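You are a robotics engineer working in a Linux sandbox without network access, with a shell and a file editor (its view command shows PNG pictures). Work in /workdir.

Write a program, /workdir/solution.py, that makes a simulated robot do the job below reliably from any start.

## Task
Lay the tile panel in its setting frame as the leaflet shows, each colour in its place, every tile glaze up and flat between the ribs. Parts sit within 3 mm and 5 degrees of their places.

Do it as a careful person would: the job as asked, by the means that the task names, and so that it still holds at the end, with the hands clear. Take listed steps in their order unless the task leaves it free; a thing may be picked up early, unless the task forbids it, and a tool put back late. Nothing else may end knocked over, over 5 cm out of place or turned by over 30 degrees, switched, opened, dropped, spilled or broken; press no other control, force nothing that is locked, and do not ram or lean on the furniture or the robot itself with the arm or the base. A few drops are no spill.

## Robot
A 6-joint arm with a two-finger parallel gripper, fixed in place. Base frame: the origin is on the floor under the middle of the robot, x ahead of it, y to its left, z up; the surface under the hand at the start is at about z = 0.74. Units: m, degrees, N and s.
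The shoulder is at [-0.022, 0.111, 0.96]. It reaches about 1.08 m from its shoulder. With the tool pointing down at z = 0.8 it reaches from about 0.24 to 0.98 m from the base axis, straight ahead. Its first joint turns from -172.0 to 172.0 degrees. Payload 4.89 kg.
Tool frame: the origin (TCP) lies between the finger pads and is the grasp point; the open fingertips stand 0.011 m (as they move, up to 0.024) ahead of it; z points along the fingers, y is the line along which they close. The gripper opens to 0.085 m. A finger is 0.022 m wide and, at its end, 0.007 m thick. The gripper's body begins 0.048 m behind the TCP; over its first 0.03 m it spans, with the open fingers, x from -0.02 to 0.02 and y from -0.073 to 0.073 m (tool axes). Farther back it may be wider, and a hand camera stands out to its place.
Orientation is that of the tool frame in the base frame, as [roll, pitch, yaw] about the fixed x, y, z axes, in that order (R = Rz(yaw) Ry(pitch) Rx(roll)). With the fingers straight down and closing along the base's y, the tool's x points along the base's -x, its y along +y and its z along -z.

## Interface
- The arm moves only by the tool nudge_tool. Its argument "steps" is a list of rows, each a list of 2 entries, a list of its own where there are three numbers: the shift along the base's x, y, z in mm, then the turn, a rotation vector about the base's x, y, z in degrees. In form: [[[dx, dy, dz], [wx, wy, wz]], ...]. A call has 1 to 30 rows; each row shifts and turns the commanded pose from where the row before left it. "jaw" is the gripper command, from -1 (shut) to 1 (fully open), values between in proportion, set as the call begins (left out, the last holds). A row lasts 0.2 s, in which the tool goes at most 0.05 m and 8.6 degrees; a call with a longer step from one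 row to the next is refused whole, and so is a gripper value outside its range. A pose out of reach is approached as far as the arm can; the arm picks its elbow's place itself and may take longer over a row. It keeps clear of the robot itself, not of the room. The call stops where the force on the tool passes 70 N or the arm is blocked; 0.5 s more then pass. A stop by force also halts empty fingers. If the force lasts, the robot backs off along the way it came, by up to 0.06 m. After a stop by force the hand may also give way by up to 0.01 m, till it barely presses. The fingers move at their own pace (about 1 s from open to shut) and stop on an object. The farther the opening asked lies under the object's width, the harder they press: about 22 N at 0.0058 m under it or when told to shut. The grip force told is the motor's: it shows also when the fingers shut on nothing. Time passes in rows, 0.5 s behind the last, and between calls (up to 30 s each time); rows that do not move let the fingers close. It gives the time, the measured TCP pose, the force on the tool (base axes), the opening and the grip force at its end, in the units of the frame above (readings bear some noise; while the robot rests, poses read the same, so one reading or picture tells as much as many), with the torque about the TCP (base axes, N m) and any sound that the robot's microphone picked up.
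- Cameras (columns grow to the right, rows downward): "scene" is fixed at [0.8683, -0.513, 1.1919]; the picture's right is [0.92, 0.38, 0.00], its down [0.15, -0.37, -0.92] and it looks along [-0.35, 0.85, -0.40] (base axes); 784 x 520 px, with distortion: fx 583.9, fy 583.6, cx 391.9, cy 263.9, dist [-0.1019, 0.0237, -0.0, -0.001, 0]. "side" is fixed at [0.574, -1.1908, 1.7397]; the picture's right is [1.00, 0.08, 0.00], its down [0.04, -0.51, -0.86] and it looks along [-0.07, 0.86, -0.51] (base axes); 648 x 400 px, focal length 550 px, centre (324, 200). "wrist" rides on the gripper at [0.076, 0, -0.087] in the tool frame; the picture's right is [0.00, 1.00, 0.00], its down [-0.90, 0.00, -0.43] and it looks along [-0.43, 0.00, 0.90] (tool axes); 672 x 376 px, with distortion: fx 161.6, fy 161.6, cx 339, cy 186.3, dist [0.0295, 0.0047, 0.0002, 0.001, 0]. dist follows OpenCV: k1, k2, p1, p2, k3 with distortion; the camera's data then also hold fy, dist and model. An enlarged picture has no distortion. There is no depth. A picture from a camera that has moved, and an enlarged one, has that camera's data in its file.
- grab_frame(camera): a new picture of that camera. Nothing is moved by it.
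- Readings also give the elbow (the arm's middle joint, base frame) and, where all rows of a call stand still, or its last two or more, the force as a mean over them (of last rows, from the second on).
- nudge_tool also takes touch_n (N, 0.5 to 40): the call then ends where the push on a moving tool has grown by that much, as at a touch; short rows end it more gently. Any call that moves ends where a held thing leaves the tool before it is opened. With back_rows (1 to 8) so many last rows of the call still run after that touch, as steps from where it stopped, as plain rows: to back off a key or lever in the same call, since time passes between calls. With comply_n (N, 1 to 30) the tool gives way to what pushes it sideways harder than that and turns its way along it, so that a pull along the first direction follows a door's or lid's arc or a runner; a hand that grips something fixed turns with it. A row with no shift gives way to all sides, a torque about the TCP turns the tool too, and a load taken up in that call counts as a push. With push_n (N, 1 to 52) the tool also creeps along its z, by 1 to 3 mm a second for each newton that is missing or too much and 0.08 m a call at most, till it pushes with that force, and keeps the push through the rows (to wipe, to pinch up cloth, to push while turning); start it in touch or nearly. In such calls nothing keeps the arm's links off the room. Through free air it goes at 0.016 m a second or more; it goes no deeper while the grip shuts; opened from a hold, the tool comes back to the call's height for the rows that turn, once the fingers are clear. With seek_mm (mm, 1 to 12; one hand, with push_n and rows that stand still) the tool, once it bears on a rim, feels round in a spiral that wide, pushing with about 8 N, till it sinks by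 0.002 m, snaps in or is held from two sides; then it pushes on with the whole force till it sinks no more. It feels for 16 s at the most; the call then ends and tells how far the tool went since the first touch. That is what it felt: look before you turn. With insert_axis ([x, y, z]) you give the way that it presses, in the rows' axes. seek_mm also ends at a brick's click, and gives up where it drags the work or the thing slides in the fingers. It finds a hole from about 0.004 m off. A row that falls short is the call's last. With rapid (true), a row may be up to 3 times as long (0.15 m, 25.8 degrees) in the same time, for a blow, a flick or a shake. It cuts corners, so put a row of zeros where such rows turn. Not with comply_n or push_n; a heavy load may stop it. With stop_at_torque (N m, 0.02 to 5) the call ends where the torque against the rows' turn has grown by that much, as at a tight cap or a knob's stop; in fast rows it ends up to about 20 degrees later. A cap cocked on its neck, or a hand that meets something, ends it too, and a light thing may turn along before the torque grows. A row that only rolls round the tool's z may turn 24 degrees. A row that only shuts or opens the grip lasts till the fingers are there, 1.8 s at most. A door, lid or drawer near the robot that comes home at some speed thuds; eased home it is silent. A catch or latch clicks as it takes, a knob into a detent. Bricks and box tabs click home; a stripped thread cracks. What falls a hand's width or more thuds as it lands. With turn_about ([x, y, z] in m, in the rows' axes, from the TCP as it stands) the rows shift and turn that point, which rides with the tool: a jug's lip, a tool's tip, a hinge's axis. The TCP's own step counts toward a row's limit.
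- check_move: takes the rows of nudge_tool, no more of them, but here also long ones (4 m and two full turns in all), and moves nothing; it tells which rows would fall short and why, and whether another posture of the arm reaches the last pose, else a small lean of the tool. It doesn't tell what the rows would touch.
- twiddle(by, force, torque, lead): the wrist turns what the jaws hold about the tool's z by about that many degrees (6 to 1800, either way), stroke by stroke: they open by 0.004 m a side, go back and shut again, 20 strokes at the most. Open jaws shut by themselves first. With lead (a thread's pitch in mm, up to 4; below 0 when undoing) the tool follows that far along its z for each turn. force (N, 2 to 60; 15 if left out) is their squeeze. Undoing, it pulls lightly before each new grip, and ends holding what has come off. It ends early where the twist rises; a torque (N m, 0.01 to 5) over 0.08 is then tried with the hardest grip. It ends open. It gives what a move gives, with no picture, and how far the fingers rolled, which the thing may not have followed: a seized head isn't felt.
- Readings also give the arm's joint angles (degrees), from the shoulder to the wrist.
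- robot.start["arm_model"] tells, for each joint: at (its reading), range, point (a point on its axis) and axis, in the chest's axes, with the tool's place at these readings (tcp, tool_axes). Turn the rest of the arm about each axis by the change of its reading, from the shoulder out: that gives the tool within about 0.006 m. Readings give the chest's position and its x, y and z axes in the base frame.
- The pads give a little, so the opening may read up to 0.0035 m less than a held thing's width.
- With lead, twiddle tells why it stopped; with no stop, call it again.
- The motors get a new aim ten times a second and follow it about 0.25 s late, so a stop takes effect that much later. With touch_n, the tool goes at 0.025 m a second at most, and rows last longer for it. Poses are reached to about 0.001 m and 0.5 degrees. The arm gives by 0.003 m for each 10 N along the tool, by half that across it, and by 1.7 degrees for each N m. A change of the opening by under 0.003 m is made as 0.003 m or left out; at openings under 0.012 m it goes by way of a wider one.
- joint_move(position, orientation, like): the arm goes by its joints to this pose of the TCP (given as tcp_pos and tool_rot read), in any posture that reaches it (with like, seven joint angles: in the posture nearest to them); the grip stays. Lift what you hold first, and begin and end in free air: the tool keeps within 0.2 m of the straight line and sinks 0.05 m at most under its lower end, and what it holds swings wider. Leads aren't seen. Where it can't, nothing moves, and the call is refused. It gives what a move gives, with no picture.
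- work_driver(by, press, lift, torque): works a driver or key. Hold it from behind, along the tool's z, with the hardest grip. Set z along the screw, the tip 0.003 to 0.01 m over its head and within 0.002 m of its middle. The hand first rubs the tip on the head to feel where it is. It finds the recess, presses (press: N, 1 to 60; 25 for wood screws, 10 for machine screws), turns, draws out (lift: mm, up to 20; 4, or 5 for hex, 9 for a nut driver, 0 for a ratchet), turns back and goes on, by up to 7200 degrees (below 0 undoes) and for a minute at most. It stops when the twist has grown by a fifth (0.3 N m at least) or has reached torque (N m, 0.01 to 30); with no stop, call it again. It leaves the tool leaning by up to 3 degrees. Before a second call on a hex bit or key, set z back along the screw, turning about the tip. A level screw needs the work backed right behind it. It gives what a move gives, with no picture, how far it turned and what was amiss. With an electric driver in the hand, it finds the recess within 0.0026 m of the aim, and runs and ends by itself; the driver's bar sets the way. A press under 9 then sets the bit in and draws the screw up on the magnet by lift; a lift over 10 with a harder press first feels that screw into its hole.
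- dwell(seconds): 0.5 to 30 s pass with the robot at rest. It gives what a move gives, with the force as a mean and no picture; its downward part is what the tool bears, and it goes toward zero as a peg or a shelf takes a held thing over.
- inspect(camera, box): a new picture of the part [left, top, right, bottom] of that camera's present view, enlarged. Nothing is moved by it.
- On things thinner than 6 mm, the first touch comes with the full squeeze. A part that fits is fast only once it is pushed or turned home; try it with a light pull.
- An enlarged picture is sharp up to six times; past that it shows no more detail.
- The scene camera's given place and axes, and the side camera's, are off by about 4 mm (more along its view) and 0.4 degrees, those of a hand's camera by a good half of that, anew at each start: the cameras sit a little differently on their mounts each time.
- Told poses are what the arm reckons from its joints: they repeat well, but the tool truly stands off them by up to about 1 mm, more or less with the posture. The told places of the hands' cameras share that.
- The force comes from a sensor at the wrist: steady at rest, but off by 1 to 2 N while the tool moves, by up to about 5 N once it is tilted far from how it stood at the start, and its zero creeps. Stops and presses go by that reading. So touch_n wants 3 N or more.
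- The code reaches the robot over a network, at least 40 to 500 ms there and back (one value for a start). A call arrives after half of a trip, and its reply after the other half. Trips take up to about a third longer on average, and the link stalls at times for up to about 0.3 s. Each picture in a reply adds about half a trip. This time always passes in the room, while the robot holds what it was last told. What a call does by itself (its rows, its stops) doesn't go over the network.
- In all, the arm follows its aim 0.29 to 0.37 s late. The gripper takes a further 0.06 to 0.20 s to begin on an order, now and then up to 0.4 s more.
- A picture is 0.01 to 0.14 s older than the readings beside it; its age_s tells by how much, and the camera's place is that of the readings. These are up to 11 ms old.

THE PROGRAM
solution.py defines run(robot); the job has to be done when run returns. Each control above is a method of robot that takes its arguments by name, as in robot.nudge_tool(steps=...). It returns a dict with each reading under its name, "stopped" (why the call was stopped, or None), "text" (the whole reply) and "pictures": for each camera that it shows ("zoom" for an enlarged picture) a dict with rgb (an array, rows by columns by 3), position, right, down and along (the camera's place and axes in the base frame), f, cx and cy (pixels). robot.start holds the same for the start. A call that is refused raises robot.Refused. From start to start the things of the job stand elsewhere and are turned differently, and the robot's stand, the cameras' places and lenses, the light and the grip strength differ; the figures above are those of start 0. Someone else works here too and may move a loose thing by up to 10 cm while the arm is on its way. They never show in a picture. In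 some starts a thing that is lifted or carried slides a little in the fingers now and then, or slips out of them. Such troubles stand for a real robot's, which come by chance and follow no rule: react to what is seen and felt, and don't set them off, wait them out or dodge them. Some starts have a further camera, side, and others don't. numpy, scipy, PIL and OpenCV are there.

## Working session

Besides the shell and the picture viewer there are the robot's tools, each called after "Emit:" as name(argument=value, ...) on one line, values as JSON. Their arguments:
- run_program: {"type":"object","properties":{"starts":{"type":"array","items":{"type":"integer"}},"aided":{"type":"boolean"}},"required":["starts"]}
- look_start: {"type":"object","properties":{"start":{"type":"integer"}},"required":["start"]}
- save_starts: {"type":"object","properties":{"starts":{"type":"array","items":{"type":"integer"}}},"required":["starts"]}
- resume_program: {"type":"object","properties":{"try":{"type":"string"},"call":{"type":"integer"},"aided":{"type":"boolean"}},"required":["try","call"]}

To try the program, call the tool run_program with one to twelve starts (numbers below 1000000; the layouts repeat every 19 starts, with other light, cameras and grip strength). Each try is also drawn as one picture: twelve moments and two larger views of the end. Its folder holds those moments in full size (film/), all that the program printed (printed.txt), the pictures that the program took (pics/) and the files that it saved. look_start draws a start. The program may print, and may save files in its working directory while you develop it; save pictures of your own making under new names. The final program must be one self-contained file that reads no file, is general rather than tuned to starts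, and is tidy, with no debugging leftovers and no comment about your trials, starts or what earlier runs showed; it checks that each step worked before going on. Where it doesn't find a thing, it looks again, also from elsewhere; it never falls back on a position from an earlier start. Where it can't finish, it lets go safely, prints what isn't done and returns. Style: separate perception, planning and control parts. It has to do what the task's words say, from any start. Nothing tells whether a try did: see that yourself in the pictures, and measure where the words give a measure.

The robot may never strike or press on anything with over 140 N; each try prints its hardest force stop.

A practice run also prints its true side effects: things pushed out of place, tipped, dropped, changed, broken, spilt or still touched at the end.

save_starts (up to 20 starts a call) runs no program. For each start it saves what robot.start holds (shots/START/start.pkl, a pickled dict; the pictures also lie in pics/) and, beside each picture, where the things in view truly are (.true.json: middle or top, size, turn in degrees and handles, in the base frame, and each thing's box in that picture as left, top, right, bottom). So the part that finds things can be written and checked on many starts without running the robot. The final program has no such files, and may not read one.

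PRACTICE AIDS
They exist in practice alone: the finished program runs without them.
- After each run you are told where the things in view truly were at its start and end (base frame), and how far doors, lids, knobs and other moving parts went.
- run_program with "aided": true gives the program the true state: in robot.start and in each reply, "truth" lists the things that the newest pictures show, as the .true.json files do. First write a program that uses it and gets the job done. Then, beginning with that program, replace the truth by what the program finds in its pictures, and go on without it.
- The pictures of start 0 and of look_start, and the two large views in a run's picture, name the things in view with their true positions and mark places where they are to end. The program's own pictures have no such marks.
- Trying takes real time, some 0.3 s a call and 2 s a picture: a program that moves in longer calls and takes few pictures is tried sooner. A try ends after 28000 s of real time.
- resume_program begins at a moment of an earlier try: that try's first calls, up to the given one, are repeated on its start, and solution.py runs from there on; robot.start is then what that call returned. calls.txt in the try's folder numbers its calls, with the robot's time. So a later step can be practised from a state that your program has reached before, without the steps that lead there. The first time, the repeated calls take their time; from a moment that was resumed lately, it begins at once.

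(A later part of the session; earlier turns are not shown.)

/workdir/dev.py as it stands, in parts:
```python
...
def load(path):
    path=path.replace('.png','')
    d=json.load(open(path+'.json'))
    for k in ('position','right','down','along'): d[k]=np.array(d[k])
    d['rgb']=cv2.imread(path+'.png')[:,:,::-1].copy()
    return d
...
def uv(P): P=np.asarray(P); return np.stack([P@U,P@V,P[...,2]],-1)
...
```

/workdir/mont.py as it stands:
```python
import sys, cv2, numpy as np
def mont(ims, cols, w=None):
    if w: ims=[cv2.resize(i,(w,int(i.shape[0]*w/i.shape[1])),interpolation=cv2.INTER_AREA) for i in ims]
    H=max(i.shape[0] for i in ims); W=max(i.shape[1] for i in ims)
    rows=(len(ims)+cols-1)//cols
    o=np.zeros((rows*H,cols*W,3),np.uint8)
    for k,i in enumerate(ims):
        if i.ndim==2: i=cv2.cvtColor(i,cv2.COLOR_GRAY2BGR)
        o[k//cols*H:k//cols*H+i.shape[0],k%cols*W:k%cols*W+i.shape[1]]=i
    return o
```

```bash
cd /workdir; mkdir -p src
cat > src/1_job.py <<'E'
"""Lay the herringbone tile panel in its setting frame, as its leaflet shows.

The laid tiles leave no room for a finger, so each tile is held by the top of its sides,
measured in the hand, lined up just over the ribs, let in, and pressed to feel that it lies flat.

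Lengths are in metres and angles in degrees. Unless said otherwise, coordinates are the panel's:
origin on the bench under the middle of the frame, x to the right, y away from FRONT, z up.
"""
import itertools
from dataclasses import dataclass, replace

import cv2
import numpy as np
from scipy import ndimage, optimize
from scipy.spatial.transform import Rotation

# ======================================================================================
# The parts and the design
# ======================================================================================

TILE_WIDTH, TILE_LENGTH, TILE_THICK, TILE_BEVEL = 0.038, 0.080, 0.011, 0.0012
SHAPES = {"long": (TILE_LENGTH, TILE_WIDTH), "square": (TILE_WIDTH, TILE_WIDTH)}

COLUMNS, ROWS, PITCH = 8, 4, 0.042
FRAME_HALF = np.array([0.175, 0.091])
FLOOR_Z, RIB_Z, RIB_WIDTH = 0.005, 0.009, 0.0023
BEAD_Z = RIB_Z - RIB_WIDTH / 2
LAID_Z = FLOOR_Z + TILE_THICK
BRACKET_ARM, BRACKET_THICK = 0.030, 0.0085
BENCH_HEIGHTS = np.arange(0.70, 0.801, 0.02)

# The leaflet's two laying steps. Each entry: colour, first column, first row, columns, rows.
LEAFLET = (
    (("white", 0, 3, 1, 1), ("grey", 0, 1, 1, 2), ("grey", 1, 2, 1, 2), ("grey", 2, 3, 1, 1),
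     ("green", 0, 0, 2, 1), ("green", 1, 1, 2, 1), ("green", 2, 2, 2, 1), ("green", 3, 3, 2, 1),
     ("white", 2, 0, 1, 1), ("white", 3, 0, 1, 2)),
    (("white", 4, 1, 1, 2), ("white", 5, 2, 1, 2), ("grey", 4, 0, 2, 1), ("grey", 5, 1, 2, 1),
     ("grey", 6, 2, 2, 1), ("green", 7, 0, 1, 2), ("white", 6, 3, 1, 1), ("green", 6, 0, 1, 1),
     ("grey", 7, 3, 1, 1)),
)

UP = np.array([0.0, 0.0, 1.0])


def spin(axis, angle):
    """Rotation matrix for a turn about the axis 'x', 'y' or 'z'."""
    c, s = np.cos(np.radians(angle)), np.sin(np.radians(angle))
    return np.array({"x": [[1, 0, 0], [0, c, -s], [0, s, c]],
                     "y": [[c, 0, s], [0, 1, 0], [-s, 0, c]],
                     "z": [[c, -s, 0], [s, c, 0], [0, 0, 1]]}[axis])


def wrap(angle, period=360.0):
    return (angle + period / 2) % period - period / 2


def unit(vectors):
    return vectors / np.linalg.norm(vectors, axis=-1, keepdims=True)


@dataclass(frozen=True, eq=False)
class Pose:
    """A rigid placement: position p, and the axes as the columns of R."""
    p: np.ndarray
    R: np.ndarray

    @staticmethod
    def flat(x, y, z, yaw=0.0):
        return Pose(np.array([x, y, z], float), spin("z", yaw))

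    @staticmethod
    def step(values):
        """From a shift and a rotation vector in radians."""
        return Pose(np.array(values[:3], float), Rotation.from_rotvec(values[3:6]).as_matrix())

    def __matmul__(self, other):
        return Pose(self.apply(other.p), self.R @ other.R)

    def inverse(self):
        return Pose(-self.p @ self.R, self.R.T)

    def apply(self, points):
        return np.asarray(points) @ self.R.T + self.p

    def local(self, points):
        return (np.asarray(points) - self.p) @ self.R

    @property
    def yaw(self):
        return np.degrees(np.arctan2(self.R[1, 0], self.R[0, 0]))

    @property
    def tilt(self):
        return np.degrees(np.arccos(min(1.0, abs(self.R[2, 2]))))


@dataclass(frozen=True, eq=False)
class Tile:
    """A tile, or the place for one. Its own x runs along its length."""
    shape: str
    pose: Pose
    colour: str = ""

    @property
    def half(self):
        return np.array([*SHAPES[self.shape], TILE_THICK]) / 2

    @property
    def kind(self):
        return f"{self.colour} {self.shape}"

    @property
    def symmetry(self):
        return 180.0 if self.shape == "long" else 90.0

    def top_points(self, inset=0.0, count=5):
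        """A grid over the upper face."""
        x, y = (np.linspace(inset - h, h - inset, count) for h in self.half[:2])
        return self.pose.apply([(a, b, self.half[2]) for a in x for b in y])

    def gap(self, points):
        """How far outside the tile's footprint the points lie; below zero inside it."""
        return box_gap(self.pose.local(points)[..., :2], self.half[:2])

    def apart(self, other):
        """The largest distance between matching corners, seen from above."""
        turn = abs(wrap(self.pose.yaw - other.pose.yaw, self.symmetry))
        return np.linalg.norm((self.pose.p - other.pose.p)[:2]) + np.radians(turn) * self.half[0]

    def overlaps(self, other, depth=0.006):
        return min(self.gap(other.top_points()).min(), other.gap(self.top_points()).min()) < -depth


def box_gap(points, half):
    outside = np.abs(points) - half
    return np.linalg.norm(np.maximum(outside, 0), axis=-1) + np.minimum(outside.max(axis=-1), 0)


def make_place(colour, column, row, columns, rows):
    x, y = (column + (columns - COLUMNS) / 2) * PITCH, (row + (rows - ROWS) / 2) * PITCH
    pose = Pose.flat(x, y, FLOOR_Z + TILE_THICK / 2, 90.0 if rows >= columns else 0.0)
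    return Tile("long" if columns * rows == 2 else "square", pose, colour)


STEPS = [[make_place(*entry) for entry in step] for step in LEAFLET]
PLACES = [place for step in STEPS for place in step]


def rib_samples():
    """Points along the bright beads on top of the ribs, and the directions across them."""
    owner = np.zeros((COLUMNS, ROWS), int)
    for index, (_, column, row, columns, rows) in enumerate(itertools.chain(*LEAFLET)):
        owner[column:column + columns, row:row + rows] = index
    points, across = [], []
    for (i, j), share in itertools.product(np.ndindex(COLUMNS, ROWS), (0.22, 0.41, 0.59, 0.78)):
        if i + 1 < COLUMNS and owner[i, j] != owner[i + 1, j]:
            points.append((i + 1, j + share))
            across.append((1.0, 0.0, 0.0))
        if j + 1 < ROWS and owner[i, j] != owner[i, j + 1]:
            points.append((i + share, j + 1))
            across.append((0.0, 1.0, 0.0))
    points = (np.array(points) - (COLUMNS / 2, ROWS / 2)) * PITCH
    return np.c_[points, np.full(len(points), BEAD_Z)], np.array(across)


RIB_POINTS, RIB_ACROSS = rib_samples()

# ======================================================================================
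# The hand's shape (tool coordinates)
# ======================================================================================

MAX_OPENING, FINGER_HALF_WIDTH, FINGER_THICK = 0.085, 0.011, 0.0075


def fingertip(opening):
    """How far ahead of the TCP the fingers end; they swing forward as they close."""
    return np.sqrt(0.057 ** 2 - (opening / 2 - 0.0056) ** 2) - 0.0325


def finger_points(opening, side):
    tip = fingertip(opening)
    return np.array([(x, side * (opening / 2 + y), tip - z)
                     for x in np.linspace(-FINGER_HALF_WIDTH, FINGER_HALF_WIDTH, 5)
                     for y in (0.0, FINGER_THICK) for z in (0.0, 0.006, 0.012)])


def linkage_points(opening, side):
    tip = fingertip(opening)
    return np.array([(sign * x, side * y, z) for sign in (-1, 1) for x, y, z in (
        (0.012, opening / 2, tip - 0.010), (0.012, opening / 2 + 0.011, tip - 0.010),
        (0.020, opening / 2 - 0.002, tip - 0.040), (0.020, opening / 2 + 0.024, tip - 0.040),
        (0.020, 0.060 + 0.15 * opening, -0.060), (0.020, 0.0, -0.050))])


BODY_POINTS = np.array(
    [(r * np.cos(a), r * np.sin(a), z) for r, z in ((0.040, -0.09), (0.042, -0.17), (0.050, -0.26))
     for a in np.radians(np.arange(0, 360, 30))]
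    + [(x, y, z) for y in (-0.016, 0.016) for x, z in (
        (-0.057, -0.080), (-0.057, -0.120), (0.065, -0.090), (0.088, -0.080), (0.100, -0.105))])


def hand_points(opening):
    parts = [part(opening, side) for part in (finger_points, linkage_points) for side in (-1, 1)]
    return np.vstack(parts + [BODY_POINTS])


E
cat > src/2_perception.py <<'E'
# ======================================================================================
# Perception
# ======================================================================================

# From log RGB to tones: lightness, warmth (red over blue) and greenness.
TONE_MATRIX = np.array([[1 / 3, 1 / 3, 1 / 3], [0.7, 0.0, -0.7], [-0.5, 1.0, -0.5]], np.float32)


def told_camera(picture):
    axes = np.array([picture["right"], picture["down"], picture["along"]], float).T
    return Pose(np.array(picture["position"], float), Rotation.from_matrix(axes).as_matrix())


class View:
    """An undistorted picture and its camera's pose. Tones are NaN where nothing can be seen."""

    def __init__(self, picture, pose):
        self.pose = pose
        self.K = np.array([[picture["f"], 0, picture["cx"]], [0, picture["f"], picture["cy"]], [0, 0, 1]])
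        logs = np.log(np.asarray(picture["rgb"], np.float32) + 12)
        self.tones = cv2.GaussianBlur(logs @ TONE_MATRIX.T, (0, 0), 0.7)

    def hide(self, points):
        """Blanks the outline of a convex thing in front of the camera."""
        mask = np.zeros(self.tones.shape[:2], np.uint8)
        pixels = np.clip(self.project(points), -20000, 20000).astype(np.int32)
        cv2.fillConvexPoly(mask, cv2.convexHull(pixels), 1)
        self.tones[cv2.dilate(mask, np.ones((5, 5), np.uint8)) > 0] = np.nan

    def project(self, points):
        image = self.pose.local(points) @ self.K.T
        return image[..., :2] / np.maximum(image[..., 2:], 1e-4)

    def sample(self, points):
        points = np.asarray(points)
        pixels = self.project(points).reshape(-1, points.shape[-2], 2).astype(np.float32)
        tones = cv2.remap(self.tones, pixels, None, cv2.INTER_LINEAR, borderValue=(np.nan,) * 3)
        return tones.reshape(points.shape)

    def plan(self, plane, size, cell):
        """The tones on a plane, around its origin: columns run along its x, rows along its y."""
        corner = plane.apply([-(size[0] - 1) / 2 * cell, -(size[1] - 1) / 2 * cell, 0.0])
        axes = np.c_[plane.R[:, :2] * cell, corner - self.pose.p]
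        matrix = self.K @ self.pose.R.T @ axes
        tones = cv2.warpPerspective(self.tones, matrix, size, borderValue=(np.nan,) * 3,
                                    flags=cv2.INTER_LINEAR | cv2.WARP_INVERSE_MAP)
        depth = matrix[2, 0] * np.arange(size[0]) + matrix[2, 1] * np.arange(size[1])[:, None]
        tones[depth + matrix[2, 2] <= 0] = np.nan
        return tones


def plan_point(plane, size, cell, row, column):
    return plane.apply([(column - (size[0] - 1) / 2) * cell, (row - (size[1] - 1) / 2) * cell, 0.0])


def shifted(image, columns, rows):
    """Each pixel takes the value found that far from it."""
    matrix = np.array([[1, 0, columns], [0, 1, rows]], np.float32)
    return cv2.warpAffine(image, matrix, image.shape[1::-1], flags=cv2.INTER_LINEAR | cv2.WARP_INVERSE_MAP)


def mean_box(image, columns, rows):
    return cv2.blur(image, (int(columns) | 1, int(rows) | 1), borderType=cv2.BORDER_CONSTANT)


def robust_solve(jacobian, offsets, prior, noise):
    """Least squares that discounts outliers; prior gives the likely size of each unknown."""
    solution = np.zeros(jacobian.shape[1])
    for spread in (8, 4, 2, 1.5, 1.5):
        weights = 1 / (1 + ((offsets - jacobian @ solution) / (spread * noise)) ** 2) / noise ** 2
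        normal = jacobian.T @ (jacobian * weights[:, None]) + np.diag(1 / np.square(prior))
        solution = np.linalg.solve(normal, jacobian.T @ (weights * offsets))
    return solution


def peak_offsets(scores, offsets):
    """For each row of scores, where its peak lies, to a fraction of a step, and its index."""
    best = np.clip(scores.argmax(axis=1), 1, len(offsets) - 2)
    low, mid, high = (scores[np.arange(len(best)), best + k] for k in (-1, 0, 1))
    fraction = np.clip((high - low) / np.maximum(2 * (2 * mid - low - high), 1e-9), -1, 1)
    return offsets[best] + fraction * (offsets[1] - offsets[0]), best


# ---- the frame -------------------------------------------------------------------------

def frame_guesses(view, middle, span, heights, count):
    """Poses of dark rectangles of the frame's size on a lighter ground, the likeliest first."""
    cell = 0.005
    size = (int(span / cell),) * 2
    half, strip = FRAME_HALF / cell, 0.008 / cell
    found = []
    for z, yaw in itertools.product(heights, range(0, 180, 3)):
        plane = Pose.flat(middle[0], middle[1], z + RIB_Z, yaw)
        light = view.plan(plane, size, cell)[..., 0]
        seen = np.isfinite(light).astype(np.float32)
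        light = np.nan_to_num(light)
        contrasts = []
        for axis, box in ((0, (1, 1.8 * half[1])), (1, (1.8 * half[0], 1))):
            offset = np.eye(2)[axis]
            valid = shifted(seen, *offset * strip) * shifted(seen, *-offset * strip) > 0.99
            rise = (shifted(light, *offset * strip) - shifted(light, *-offset * strip)) * valid
            rise = mean_box(np.clip(rise, -0.8, 0.8), *box)
            contrasts += [sign * shifted(rise, *sign * offset * half) for sign in (-1, 1)]
        score = np.min(contrasts, axis=0) + np.mean(contrasts, axis=0)
        row, column = np.unravel_index(score.argmax(), score.shape)
        x, y, _ = plan_point(plane, size, cell, row, column)
        found.append((score[row, column], Pose.flat(x, y, z, yaw)))
    guesses = []
    for score, pose in sorted(found, key=lambda item: -item[0]):
        if score > 0.4 and all(np.linalg.norm(pose.p - other.p) > 0.15 for other in guesses):
            guesses.append(pose)
    return guesses[:count]


def sight_ribs(view, frame, reach):
    """Finds the beads within reach of where a frame at this pose has them.

    Returns their indices and, in the camera's coordinates, the planes of sight that hold them."""
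    points, along = frame.apply(RIB_POINTS), np.cross(RIB_ACROSS, UP) @ frame.R.T
    across = unit(np.cross(along, points - view.pose.p))
    step = RIB_WIDTH / 10
    offsets = np.arange(-reach - RIB_WIDTH, reach + RIB_WIDTH, step)
    lines = points[:, None] + offsets[:, None] * across[:, None]
    profiles = np.mean([view.sample(lines + t * along[:, None])[..., 0]
                        for t in np.linspace(-0.003, 0.003, 5)], axis=0)
    slope = np.nan_to_num(ndimage.gaussian_filter1d(profiles, 1.5, axis=1, order=1))
    rise, fall = np.maximum(slope[:, :-10], 0), np.maximum(-slope[:, 10:], 0)
    found, best = peak_offsets(np.sqrt(rise * fall), offsets[5:-5])
    strength = np.minimum(rise, fall)[np.arange(len(best)), best]
    indices = np.nonzero(strength > 0.025)[0]
    rays = points + found[:, None] * across - view.pose.p
    return indices, unit(np.cross(along, rays))[indices] @ view.pose.R


def rib_errors(camera, frame, sighting):
    indices, planes = sighting
    return np.sum(camera.local(frame.apply(RIB_POINTS[indices])) * planes, axis=1)


def fit_frame(view, guess):
    """Refines a frame's pose on its beads. Returns it and the share of them that it explains."""
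    frame, errors = guess, np.zeros(0)
    for reach in (0.014, 0.008, 0.003, 0.002):
        sighting = sight_ribs(view, frame, reach)
        if len(sighting[0]) < 20:
            return guess, 0.0
        fit = optimize.least_squares(
            lambda v, start=frame, seen=sighting: rib_errors(
                view.pose, start @ Pose.step([v[0], v[1], v[2], 0, 0, v[3]]), seen),
            np.zeros(4), loss="soft_l1", f_scale=0.0004, x_scale=0.001, gtol=None)
        frame, errors = frame @ Pose.step([*fit.x[:3], 0, 0, fit.x[3]]), fit.fun
    return frame, np.sum(np.abs(errors) < 0.0007) / len(RIB_POINTS)


def locate_frame(view, rough):
    """The frame's pose from a view from above, or None. The ribs tell which side is the front."""
    heights = rough.p[2] + np.arange(-0.04, 0.041, 0.01)
    fits = [fit_frame(view, guess @ Pose.flat(0, 0, 0, turn))
            for guess in frame_guesses(view, rough.p, 0.7, heights, 1) for turn in (0, 180)]
    frame, share = max(fits, key=lambda fit: fit[1], default=(None, 0.0))
    return frame if share > 0.6 else None


def calibrate(pictures, frame, touched):
    """Solves for the frame's pose and the error of the hand camera's mount (base coordinates).

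    touched is a point on the frame's floor that the fingers felt: it ties heights to them.
    Returns the two poses and the typical error that is left."""
    views = [View(picture, told_camera(picture)) for picture in pictures]
    told = [view.pose for view in views]
    mount, left = Pose.step(np.zeros(6)), np.inf
    prior = np.array([0.003] * 3 + [0.006] * 3)
    values = np.zeros(12)
    start = frame
    for reach in (0.008, 0.003, 0.0015):
        for view, camera in zip(views, told):
            view.pose = camera @ mount
        sightings = [sight_ribs(view, frame, reach) for view in views]

        def errors(v, seen=sightings):
            placed, mounted = start @ Pose.step(v[:6]), Pose.step(v[6:])
            ribs = [rib_errors(camera @ mounted, placed, one) for camera, one in zip(told, seen)]
            height = placed.local(touched)[2] - FLOOR_Z
            return np.concatenate(ribs + [np.full(20, height), 0.0002 * v[6:] / prior])

        fit = optimize.least_squares(errors, values, loss="soft_l1", f_scale=0.0003,
                                     x_scale=0.001, gtol=None)
        values, left = fit.x, np.median(np.abs(fit.fun[:-26]))
        frame, mount = start @ Pose.step(values[:6]), Pose.step(values[6:])
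    return frame, mount, left


# ---- tiles -----------------------------------------------------------------------------

EDGE_FAINT, EDGE_FULL = 0.012, 0.05    # change of tone per millimetre


def edge_evidence(slope):
    return np.clip((slope - EDGE_FAINT) / (EDGE_FULL - EDGE_FAINT), 0, 1)


def edge_maps(tones):
    """For a plan with 1 mm cells: evidence of edges across its columns, and across its rows."""
    slopes = []
    for order in ((1, 0), (0, 1)):
        slope = cv2.Sobel(tones, cv2.CV_32F, *order, scale=1 / 8)
        slopes.append(np.nan_to_num(np.sqrt(cv2.transform(slope * slope, np.ones((1, 3))))))
    return [edge_evidence(slopes[axis] - slopes[1 - axis]) for axis in (0, 1)]


def tile_guesses(view, middle, span, support=0.0, shapes=SHAPES, threshold=0.55):
    """Outlines of tiles that lie level at the height support, as (score, tile), the best first."""
    cell = 0.001
    size = (int(span / cell),) * 2
    ramp = (np.arange(size[0]) - (size[0] - 1) / 2) * cell
    found = []
    for yaw in np.arange(0, 90, 3.0):
        planes = [Pose.flat(middle[0], middle[1], support + z, yaw)
                  for z in (TILE_BEVEL, TILE_THICK - TILE_BEVEL / 2)]
        foot, top = (edge_maps(view.plan(plane, size, cell)) for plane in planes)
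        eye = planes[0].local(view.pose.p)
        sides = {}
        for axis, sign in itertools.product((0, 1), (-1, 1)):
            # A side that faces the camera shows its foot, any other its top.
            facing = np.expand_dims(sign * (eye[axis] - ramp) > 0, axis)
            slack = np.ones((1, 3) if axis == 0 else (3, 1), np.uint8)
            sides[axis, sign] = cv2.dilate(np.where(facing, foot[axis], top[axis]), slack)
        for shape, turn in (("long", 0), ("long", 90), ("square", 0)):
            if shape not in shapes:
                continue
            extent = np.array(SHAPES[shape][::-1 if turn else 1]) / cell
            evidence = []
            for (axis, sign), side in sides.items():
                box = np.where(np.arange(2) == axis, 1, extent - 6)
                evidence.append(shifted(mean_box(side, *box), *np.eye(2)[axis] * sign * extent / 2))
            clutter = mean_box(np.maximum(*top), *extent - 12)
            score = (np.min(evidence, axis=0) + np.mean(evidence, axis=0)) / 2 - clutter
            peaks = (score > threshold) & (score == cv2.dilate(score, np.ones((15, 15), np.uint8)))
            for row, column in zip(*np.nonzero(peaks)):
                x, y, _ = plan_point(planes[0], size, cell, row, column)
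                pose = Pose.flat(x, y, support + TILE_THICK / 2, yaw + turn)
                found.append((score[row, column], Tile(shape, pose)))
    guesses = []
    for score, tile in sorted(found, key=lambda item: -item[0]):
        if all(tile.shape != other.shape or tile.apart(other) > 0.008 for _, other in guesses):
            guesses.append((score, tile))
    return guesses


def outline(tile, eye):
    """Points on a tile's silhouette, with the directions along and across it, and their sides."""
    core = tile.half - TILE_BEVEL
    local_eye = tile.pose.local(eye)
    points, along, outward, sides = [], [], [], []
    for side, (axis, sign) in enumerate(itertools.product((0, 1), (-1, 1))):
        level = -1 if sign * local_eye[axis] > core[axis] else 1
        tangent, normal = np.eye(3)[1 - axis], sign * np.eye(3)[axis]
        stretch = core[1 - axis] - 0.005
        for t in np.linspace(-stretch, stretch, int(stretch / 0.0035) + 1):
            points.append(normal * core + tangent * t + level * core[2] * UP)
            along.append(tangent)
            outward.append(normal + level * UP)
            sides.append(side)
    points, along = np.array(points), np.array(along)
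    across = unit(np.cross(along, points - local_eye))
    across *= np.sign(np.sum(across * outward, axis=1))[:, None]
    return (tile.pose.apply(points + TILE_BEVEL * across), along @ tile.pose.R.T,
            across @ tile.pose.R.T, np.array(sides))


def edge_profiles(view, points, along, across, reach):
    """The change of tone per millimetre on short lines across the given edges."""
    step = 0.00015
    offsets = np.arange(-reach - 4 * step, reach + 4.5 * step, step)
    lines = points[:, None] + offsets[:, None] * across[:, None]
    tones = np.mean([view.sample(lines + t * along[:, None])
                     for t in np.linspace(-0.003, 0.003, 7)], axis=0)
    slope = ndimage.gaussian_filter1d(tones, 1.3, axis=1, order=1, mode="nearest")
    return offsets, np.linalg.norm(slope, axis=2) * 0.001 / step


LEVEL_PRIOR = (0.004, 0.004, 1e-6, 1e-6, 1e-6, 0.08)


def fit_tile(views, tile, prior=LEVEL_PRIOR, reaches=(0.003, 0.0015, 0.001, 0.001)):
    """Fits a tile's silhouette to the edges in the views.

    prior: how far it may shift (m) and turn (rad) on its own axes. Returns the tile and, for
    each side, the share of its visible length that lies on an edge (NaN if hidden)."""
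    start, total = tile.pose, np.zeros(6)
    for reach in reaches:
        rows, misses, sides, good = [], [], [], []
        for view in views:
            points, along, across, side = outline(tile, view.pose.p)
            offsets, slopes = edge_profiles(view, points, along, across, reach)
            seen = np.isfinite(slopes).all(axis=1)
            slopes = np.nan_to_num(slopes)
            found, best = peak_offsets(slopes * np.exp(-0.5 * (offsets / reach) ** 2), offsets)
            normal = across @ tile.pose.R
            rows.append(np.c_[normal, np.cross(tile.pose.local(points), normal)][seen])
            misses.append(found[seen])
            sides.append(side[seen])
            good.append((slopes[np.arange(len(best)), best] > EDGE_FULL)[seen])
        rows, misses, sides, good = map(np.concatenate, (rows, misses, sides, good))
        change = robust_solve(rows[good], (misses + rows @ total)[good], prior, reach / 6) - total
        total = total + change
        tile = replace(tile, pose=start @ Pose.step(total))
    on_edge = good & (np.abs(misses - rows @ change) < 0.0006)
    return tile, np.array([on_edge[sides == k].mean() if np.any(sides == k) else np.nan
                           for k in range(4)])


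def face_tones(view, tile):
    """The tones seen on a tile's upper face."""
    tones = view.sample(tile.top_points(inset=0.005, count=9))
    return tones[np.isfinite(tones[:, 0])]


class Palette:
    """Tells wood and glazes apart, by comparison with the bench and the neutral frame."""

    def __init__(self, view):
        ribs = view.sample(RIB_POINTS)
        ring = [(x, sign * (FRAME_HALF[1] + y), 0.0) for x in np.linspace(-0.13, 0.13, 30)
                for y in (0.014, 0.022) for sign in (-1, 1)]
        self.neutral = np.nanmedian(ribs, axis=0)[1:]
        self.wood = np.nanmedian(view.sample(ring), axis=0)[1:] - self.neutral

    def woodiness(self, tones):
        """About 1 for the bench's hue and 0 for a neutral one."""
        return (tones[..., 1:] - self.neutral) @ self.wood / (self.wood @ self.wood)

    def greenness(self, tones):
        return tones[..., 2] - self.neutral[1]

    def is_wood(self, tones):
        return (self.woodiness(tones) > 0.5) & (self.greenness(tones) < self.wood[1] + 0.12)

    def glaze(self, view, tile):
        """The colour of a tile that lies on the bench, or None if it shows no glaze."""
        face = face_tones(view, tile)
        around = view.sample(tile.top_points(inset=-0.028, count=21) - [0, 0, TILE_THICK])
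        around = around[self.is_wood(around)]
        if len(face) < 30 or len(around) < 20 or self.is_wood(face).mean() > 0.1:
            return None
        if np.median(self.greenness(face)) > 0.14:
            return "green"
        return "white" if np.median(face[:, 0]) - np.median(around[:, 0]) > -0.05 else "grey"


def on_frame(points, margin=0.0):
    return box_gap(np.asarray(points)[..., :2], FRAME_HALF) < margin


def find_loose_tiles(view, palette, middle, span):
    """The tiles that lie flat on the bench in a square of this span."""
    found = []
    for _, guess in tile_guesses(view, middle, span):
        if on_frame(guess.top_points(), -0.003).any() or not palette.glaze(view, guess):
            continue
        tile, sides = fit_tile([view], guess)
        colour = palette.glaze(view, tile)
        if colour and np.all(sides >= 0.3) and sides.mean() >= 0.6:
            found.append((sides.mean() + 0.3 * (tile.shape == "long"), replace(tile, colour=colour)))
    tiles = []
    for _, tile in sorted(found, key=lambda item: -item[0]):
        if not any(tile.overlaps(other) for other in tiles):
            tiles.append(tile)
    return tiles


E
cat > t_frame.py <<'E'
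from dev import *
import time
exec(open('src/1_job.py').read()+open('src/2_perception.py').read())
offs=json.load(open('offs.json'))
for s in range(19):
  for cam in ('scene','side'):
    d=load(f'shots/{s}/pics/000_{cam}')
    if 'dist' in d:
        K=np.array([[d['f'],0,d['cx']],[0,d['fy'],d['cy']],[0,0,1]]); K2=K.copy(); K2[1,1]=d['f']
        d['rgb']=cv2.undistort(d['rgb'],K,np.array(d['dist']),None,K2)
    t=time.time(); v=View(d,told_camera(d))
    g=frame_guesses(v,(.4,.1),1.8,BENCH_HEIGHTS,3)
    print(s,cam,[((uv(p.p)-offs[str(s)]-[.104,.602,.749]).round(3).tolist(),round(p.yaw)) for p in g],round(time.time()-t,1))
E
python3 t_frame.py
```

```text
0 scene [([0.061, -0.021, 0.031], 135), ([-0.13, -0.063, -0.009], 42)] 2.3
0 side [([0.041, -0.036, 0.031], 135), ([-0.217, 0.035, -0.029], 129), ([-0.059, 0.316, 0.011], 48)] 1.9
1 scene [([0.036, -0.031, 0.011], 135), ([0.566, -0.016, 0.011], 45)] 2.1
1 side [([-0.009, -0.011, 0.011], 135), ([0.082, 0.341, 0.051], 105), ([-0.299, 0.059, 0.011], 39)] 2.3
2 scene [([0.051, -0.036, 0.031], 135), ([0.326, 0.054, -0.049], 45), ([-0.212, 0.014, -0.009], 129)] 2.2
2 side [([-0.009, -0.001, 0.011], 135), ([0.418, -0.113, -0.049], 129), ([0.885, -0.066, -0.049], 108)] 2.1
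3 scene [([0.031, -0.021, 0.011], 135), ([-0.224, 0.009, -0.029], 132)] 2.3
3 side [([0.021, -0.021, 0.031], 135), ([-0.064, 0.094, -0.049], 45), ([-0.433, 0.105, 0.051], 0)] 2.1
4 scene [([0.045, -0.021, 0.031], 135), ([-0.165, -0.041, -0.029], 45)] 2.2
4 side [([0.015, -0.011, 0.011], 135), ([-0.435, -0.642, 0.011], 33), ([-0.14, 0.192, -0.049], 39)] 2.3
5 scene [([0.056, -0.043, 0.031], 132), ([-0.166, 0.155, -0.049], 48), ([-0.176, 0.014, 0.011], 42)] 2.5
5 side [([-0.004, -0.006, 0.011], 135), ([0.403, 0.375, 0.031], 165), ([0.547, 0.298, -0.049], 105)] 2.3
6 scene [([0.035, -0.026, 0.011], 135), ([-0.075, 0.084, -0.049], 135), ([0.35, 0.044, -0.029], 45)] 2.2
6 side [([-0.015, -0.006, 0.011], 135), ([0.434, -0.14, 0.051], 129), ([0.32, 0.054, 0.031], 45)] 2.2
7 scene [([0.031, -0.016, 0.011], 135), ([-0.189, -0.031, -0.049], 45)] 2.3
7 side [([0.011, -0.011, 0.011], 135), ([-0.094, -0.574, 0.051], 90), ([-0.22, -0.618, -0.049], 3)] 2.2
8 scene [([0.051, -0.031, 0.031], 135), ([-0.104, 0.159, -0.009], 45), ([-0.262, -0.536, 0.031], 177)] 2.1
8 side [([0.001, -0.006, 0.011], 135), ([-0.194, -0.517, 0.051], 90), ([-0.327, -0.568, -0.049], 3)] 2.1
9 scene [([0.036, -0.026, 0.011], 135), ([-0.169, 0.119, -0.029], 45), ([-0.119, 0.334, 0.011], 45)] 2.1
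9 side [([-0.014, -0.016, 0.011], 135), ([0.34, 0.062, 0.011], 42), ([-0.258, 0.44, 0.031], 108)] 2.2
10 scene [([0.036, -0.012, 0.011], 135), ([0.262, -0.035, 0.031], 132), ([-0.206, 0.014, -0.009], 132)] 2.0
10 side [([0.006, -0.007, 0.011], 135), ([-0.371, -0.575, -0.049], 0)] 2.0
11 scene [([0.011, -0.006, 0.011], 135), ([-0.113, 0.156, -0.009], 42), ([-0.202, 0.023, -0.009], 129)] 2.2
11 side [([0.001, -0.006, 0.011], 135), ([-0.243, -0.666, -0.049], 90)] 2.1
12 scene [([0.021, -0.016, 0.011], 135), ([-0.034, 0.144, 0.031], 45)] 2.3
12 side [([0.016, -0.021, 0.031], 135), ([-0.143, -0.665, 0.051], 87)] 2.1
13 scene [([0.02, -0.029, 0.011], 132), ([0.551, -0.011, 0.011], 45), ([-0.114, 0.26, -0.009], 51)] 2.1
13 side [([0.006, -0.006, 0.011], 135), ([-0.988, 0.048, 0.011], 159), ([0.552, 0.274, 0.051], 42)] 2.1
14 scene [([0.041, -0.036, 0.011], 135), ([0.336, 0.044, -0.029], 45), ([-0.249, 0.139, -0.049], 45)] 2.1
14 side [([0.026, -0.016, 0.011], 135), ([-0.127, 0.089, -0.049], 42)] 2.1
15 scene [([0.051, -0.036, 0.011], 135), ([0.306, 0.064, -0.049], 45)] 2.1
15 side [([0.016, -0.011, 0.011], 135), ([-0.096, 0.103, -0.049], 42), ([-0.269, 0.059, 0.011], 45)] 2.3
16 scene [([0.026, -0.012, 0.011], 135), ([-0.522, -0.545, -0.049], 138), ([-0.174, -0.032, -0.049], 45)] 2.2
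16 side [([0.006, -0.012, 0.011], 135), ([-0.008, -0.54, 0.051], 78)] 2.1
17 scene [([0.03, -0.011, 0.011], 135), ([-0.158, -0.055, -0.029], 42)] 2.0
17 side [([0.03, -0.036, 0.031], 135), ([-0.055, 0.28, -0.049], 132), ([-0.349, -0.605, -0.049], 177)] 1.9
18 scene [([0.036, -0.026, 0.011], 135), ([-0.635, -0.638, -0.049], 138), ([0.28, -0.083, 0.051], 129)] 1.9
18 side [([0.031, -0.021, 0.031], 135), ([0.074, 0.099, -0.049], 42)] 1.8
```

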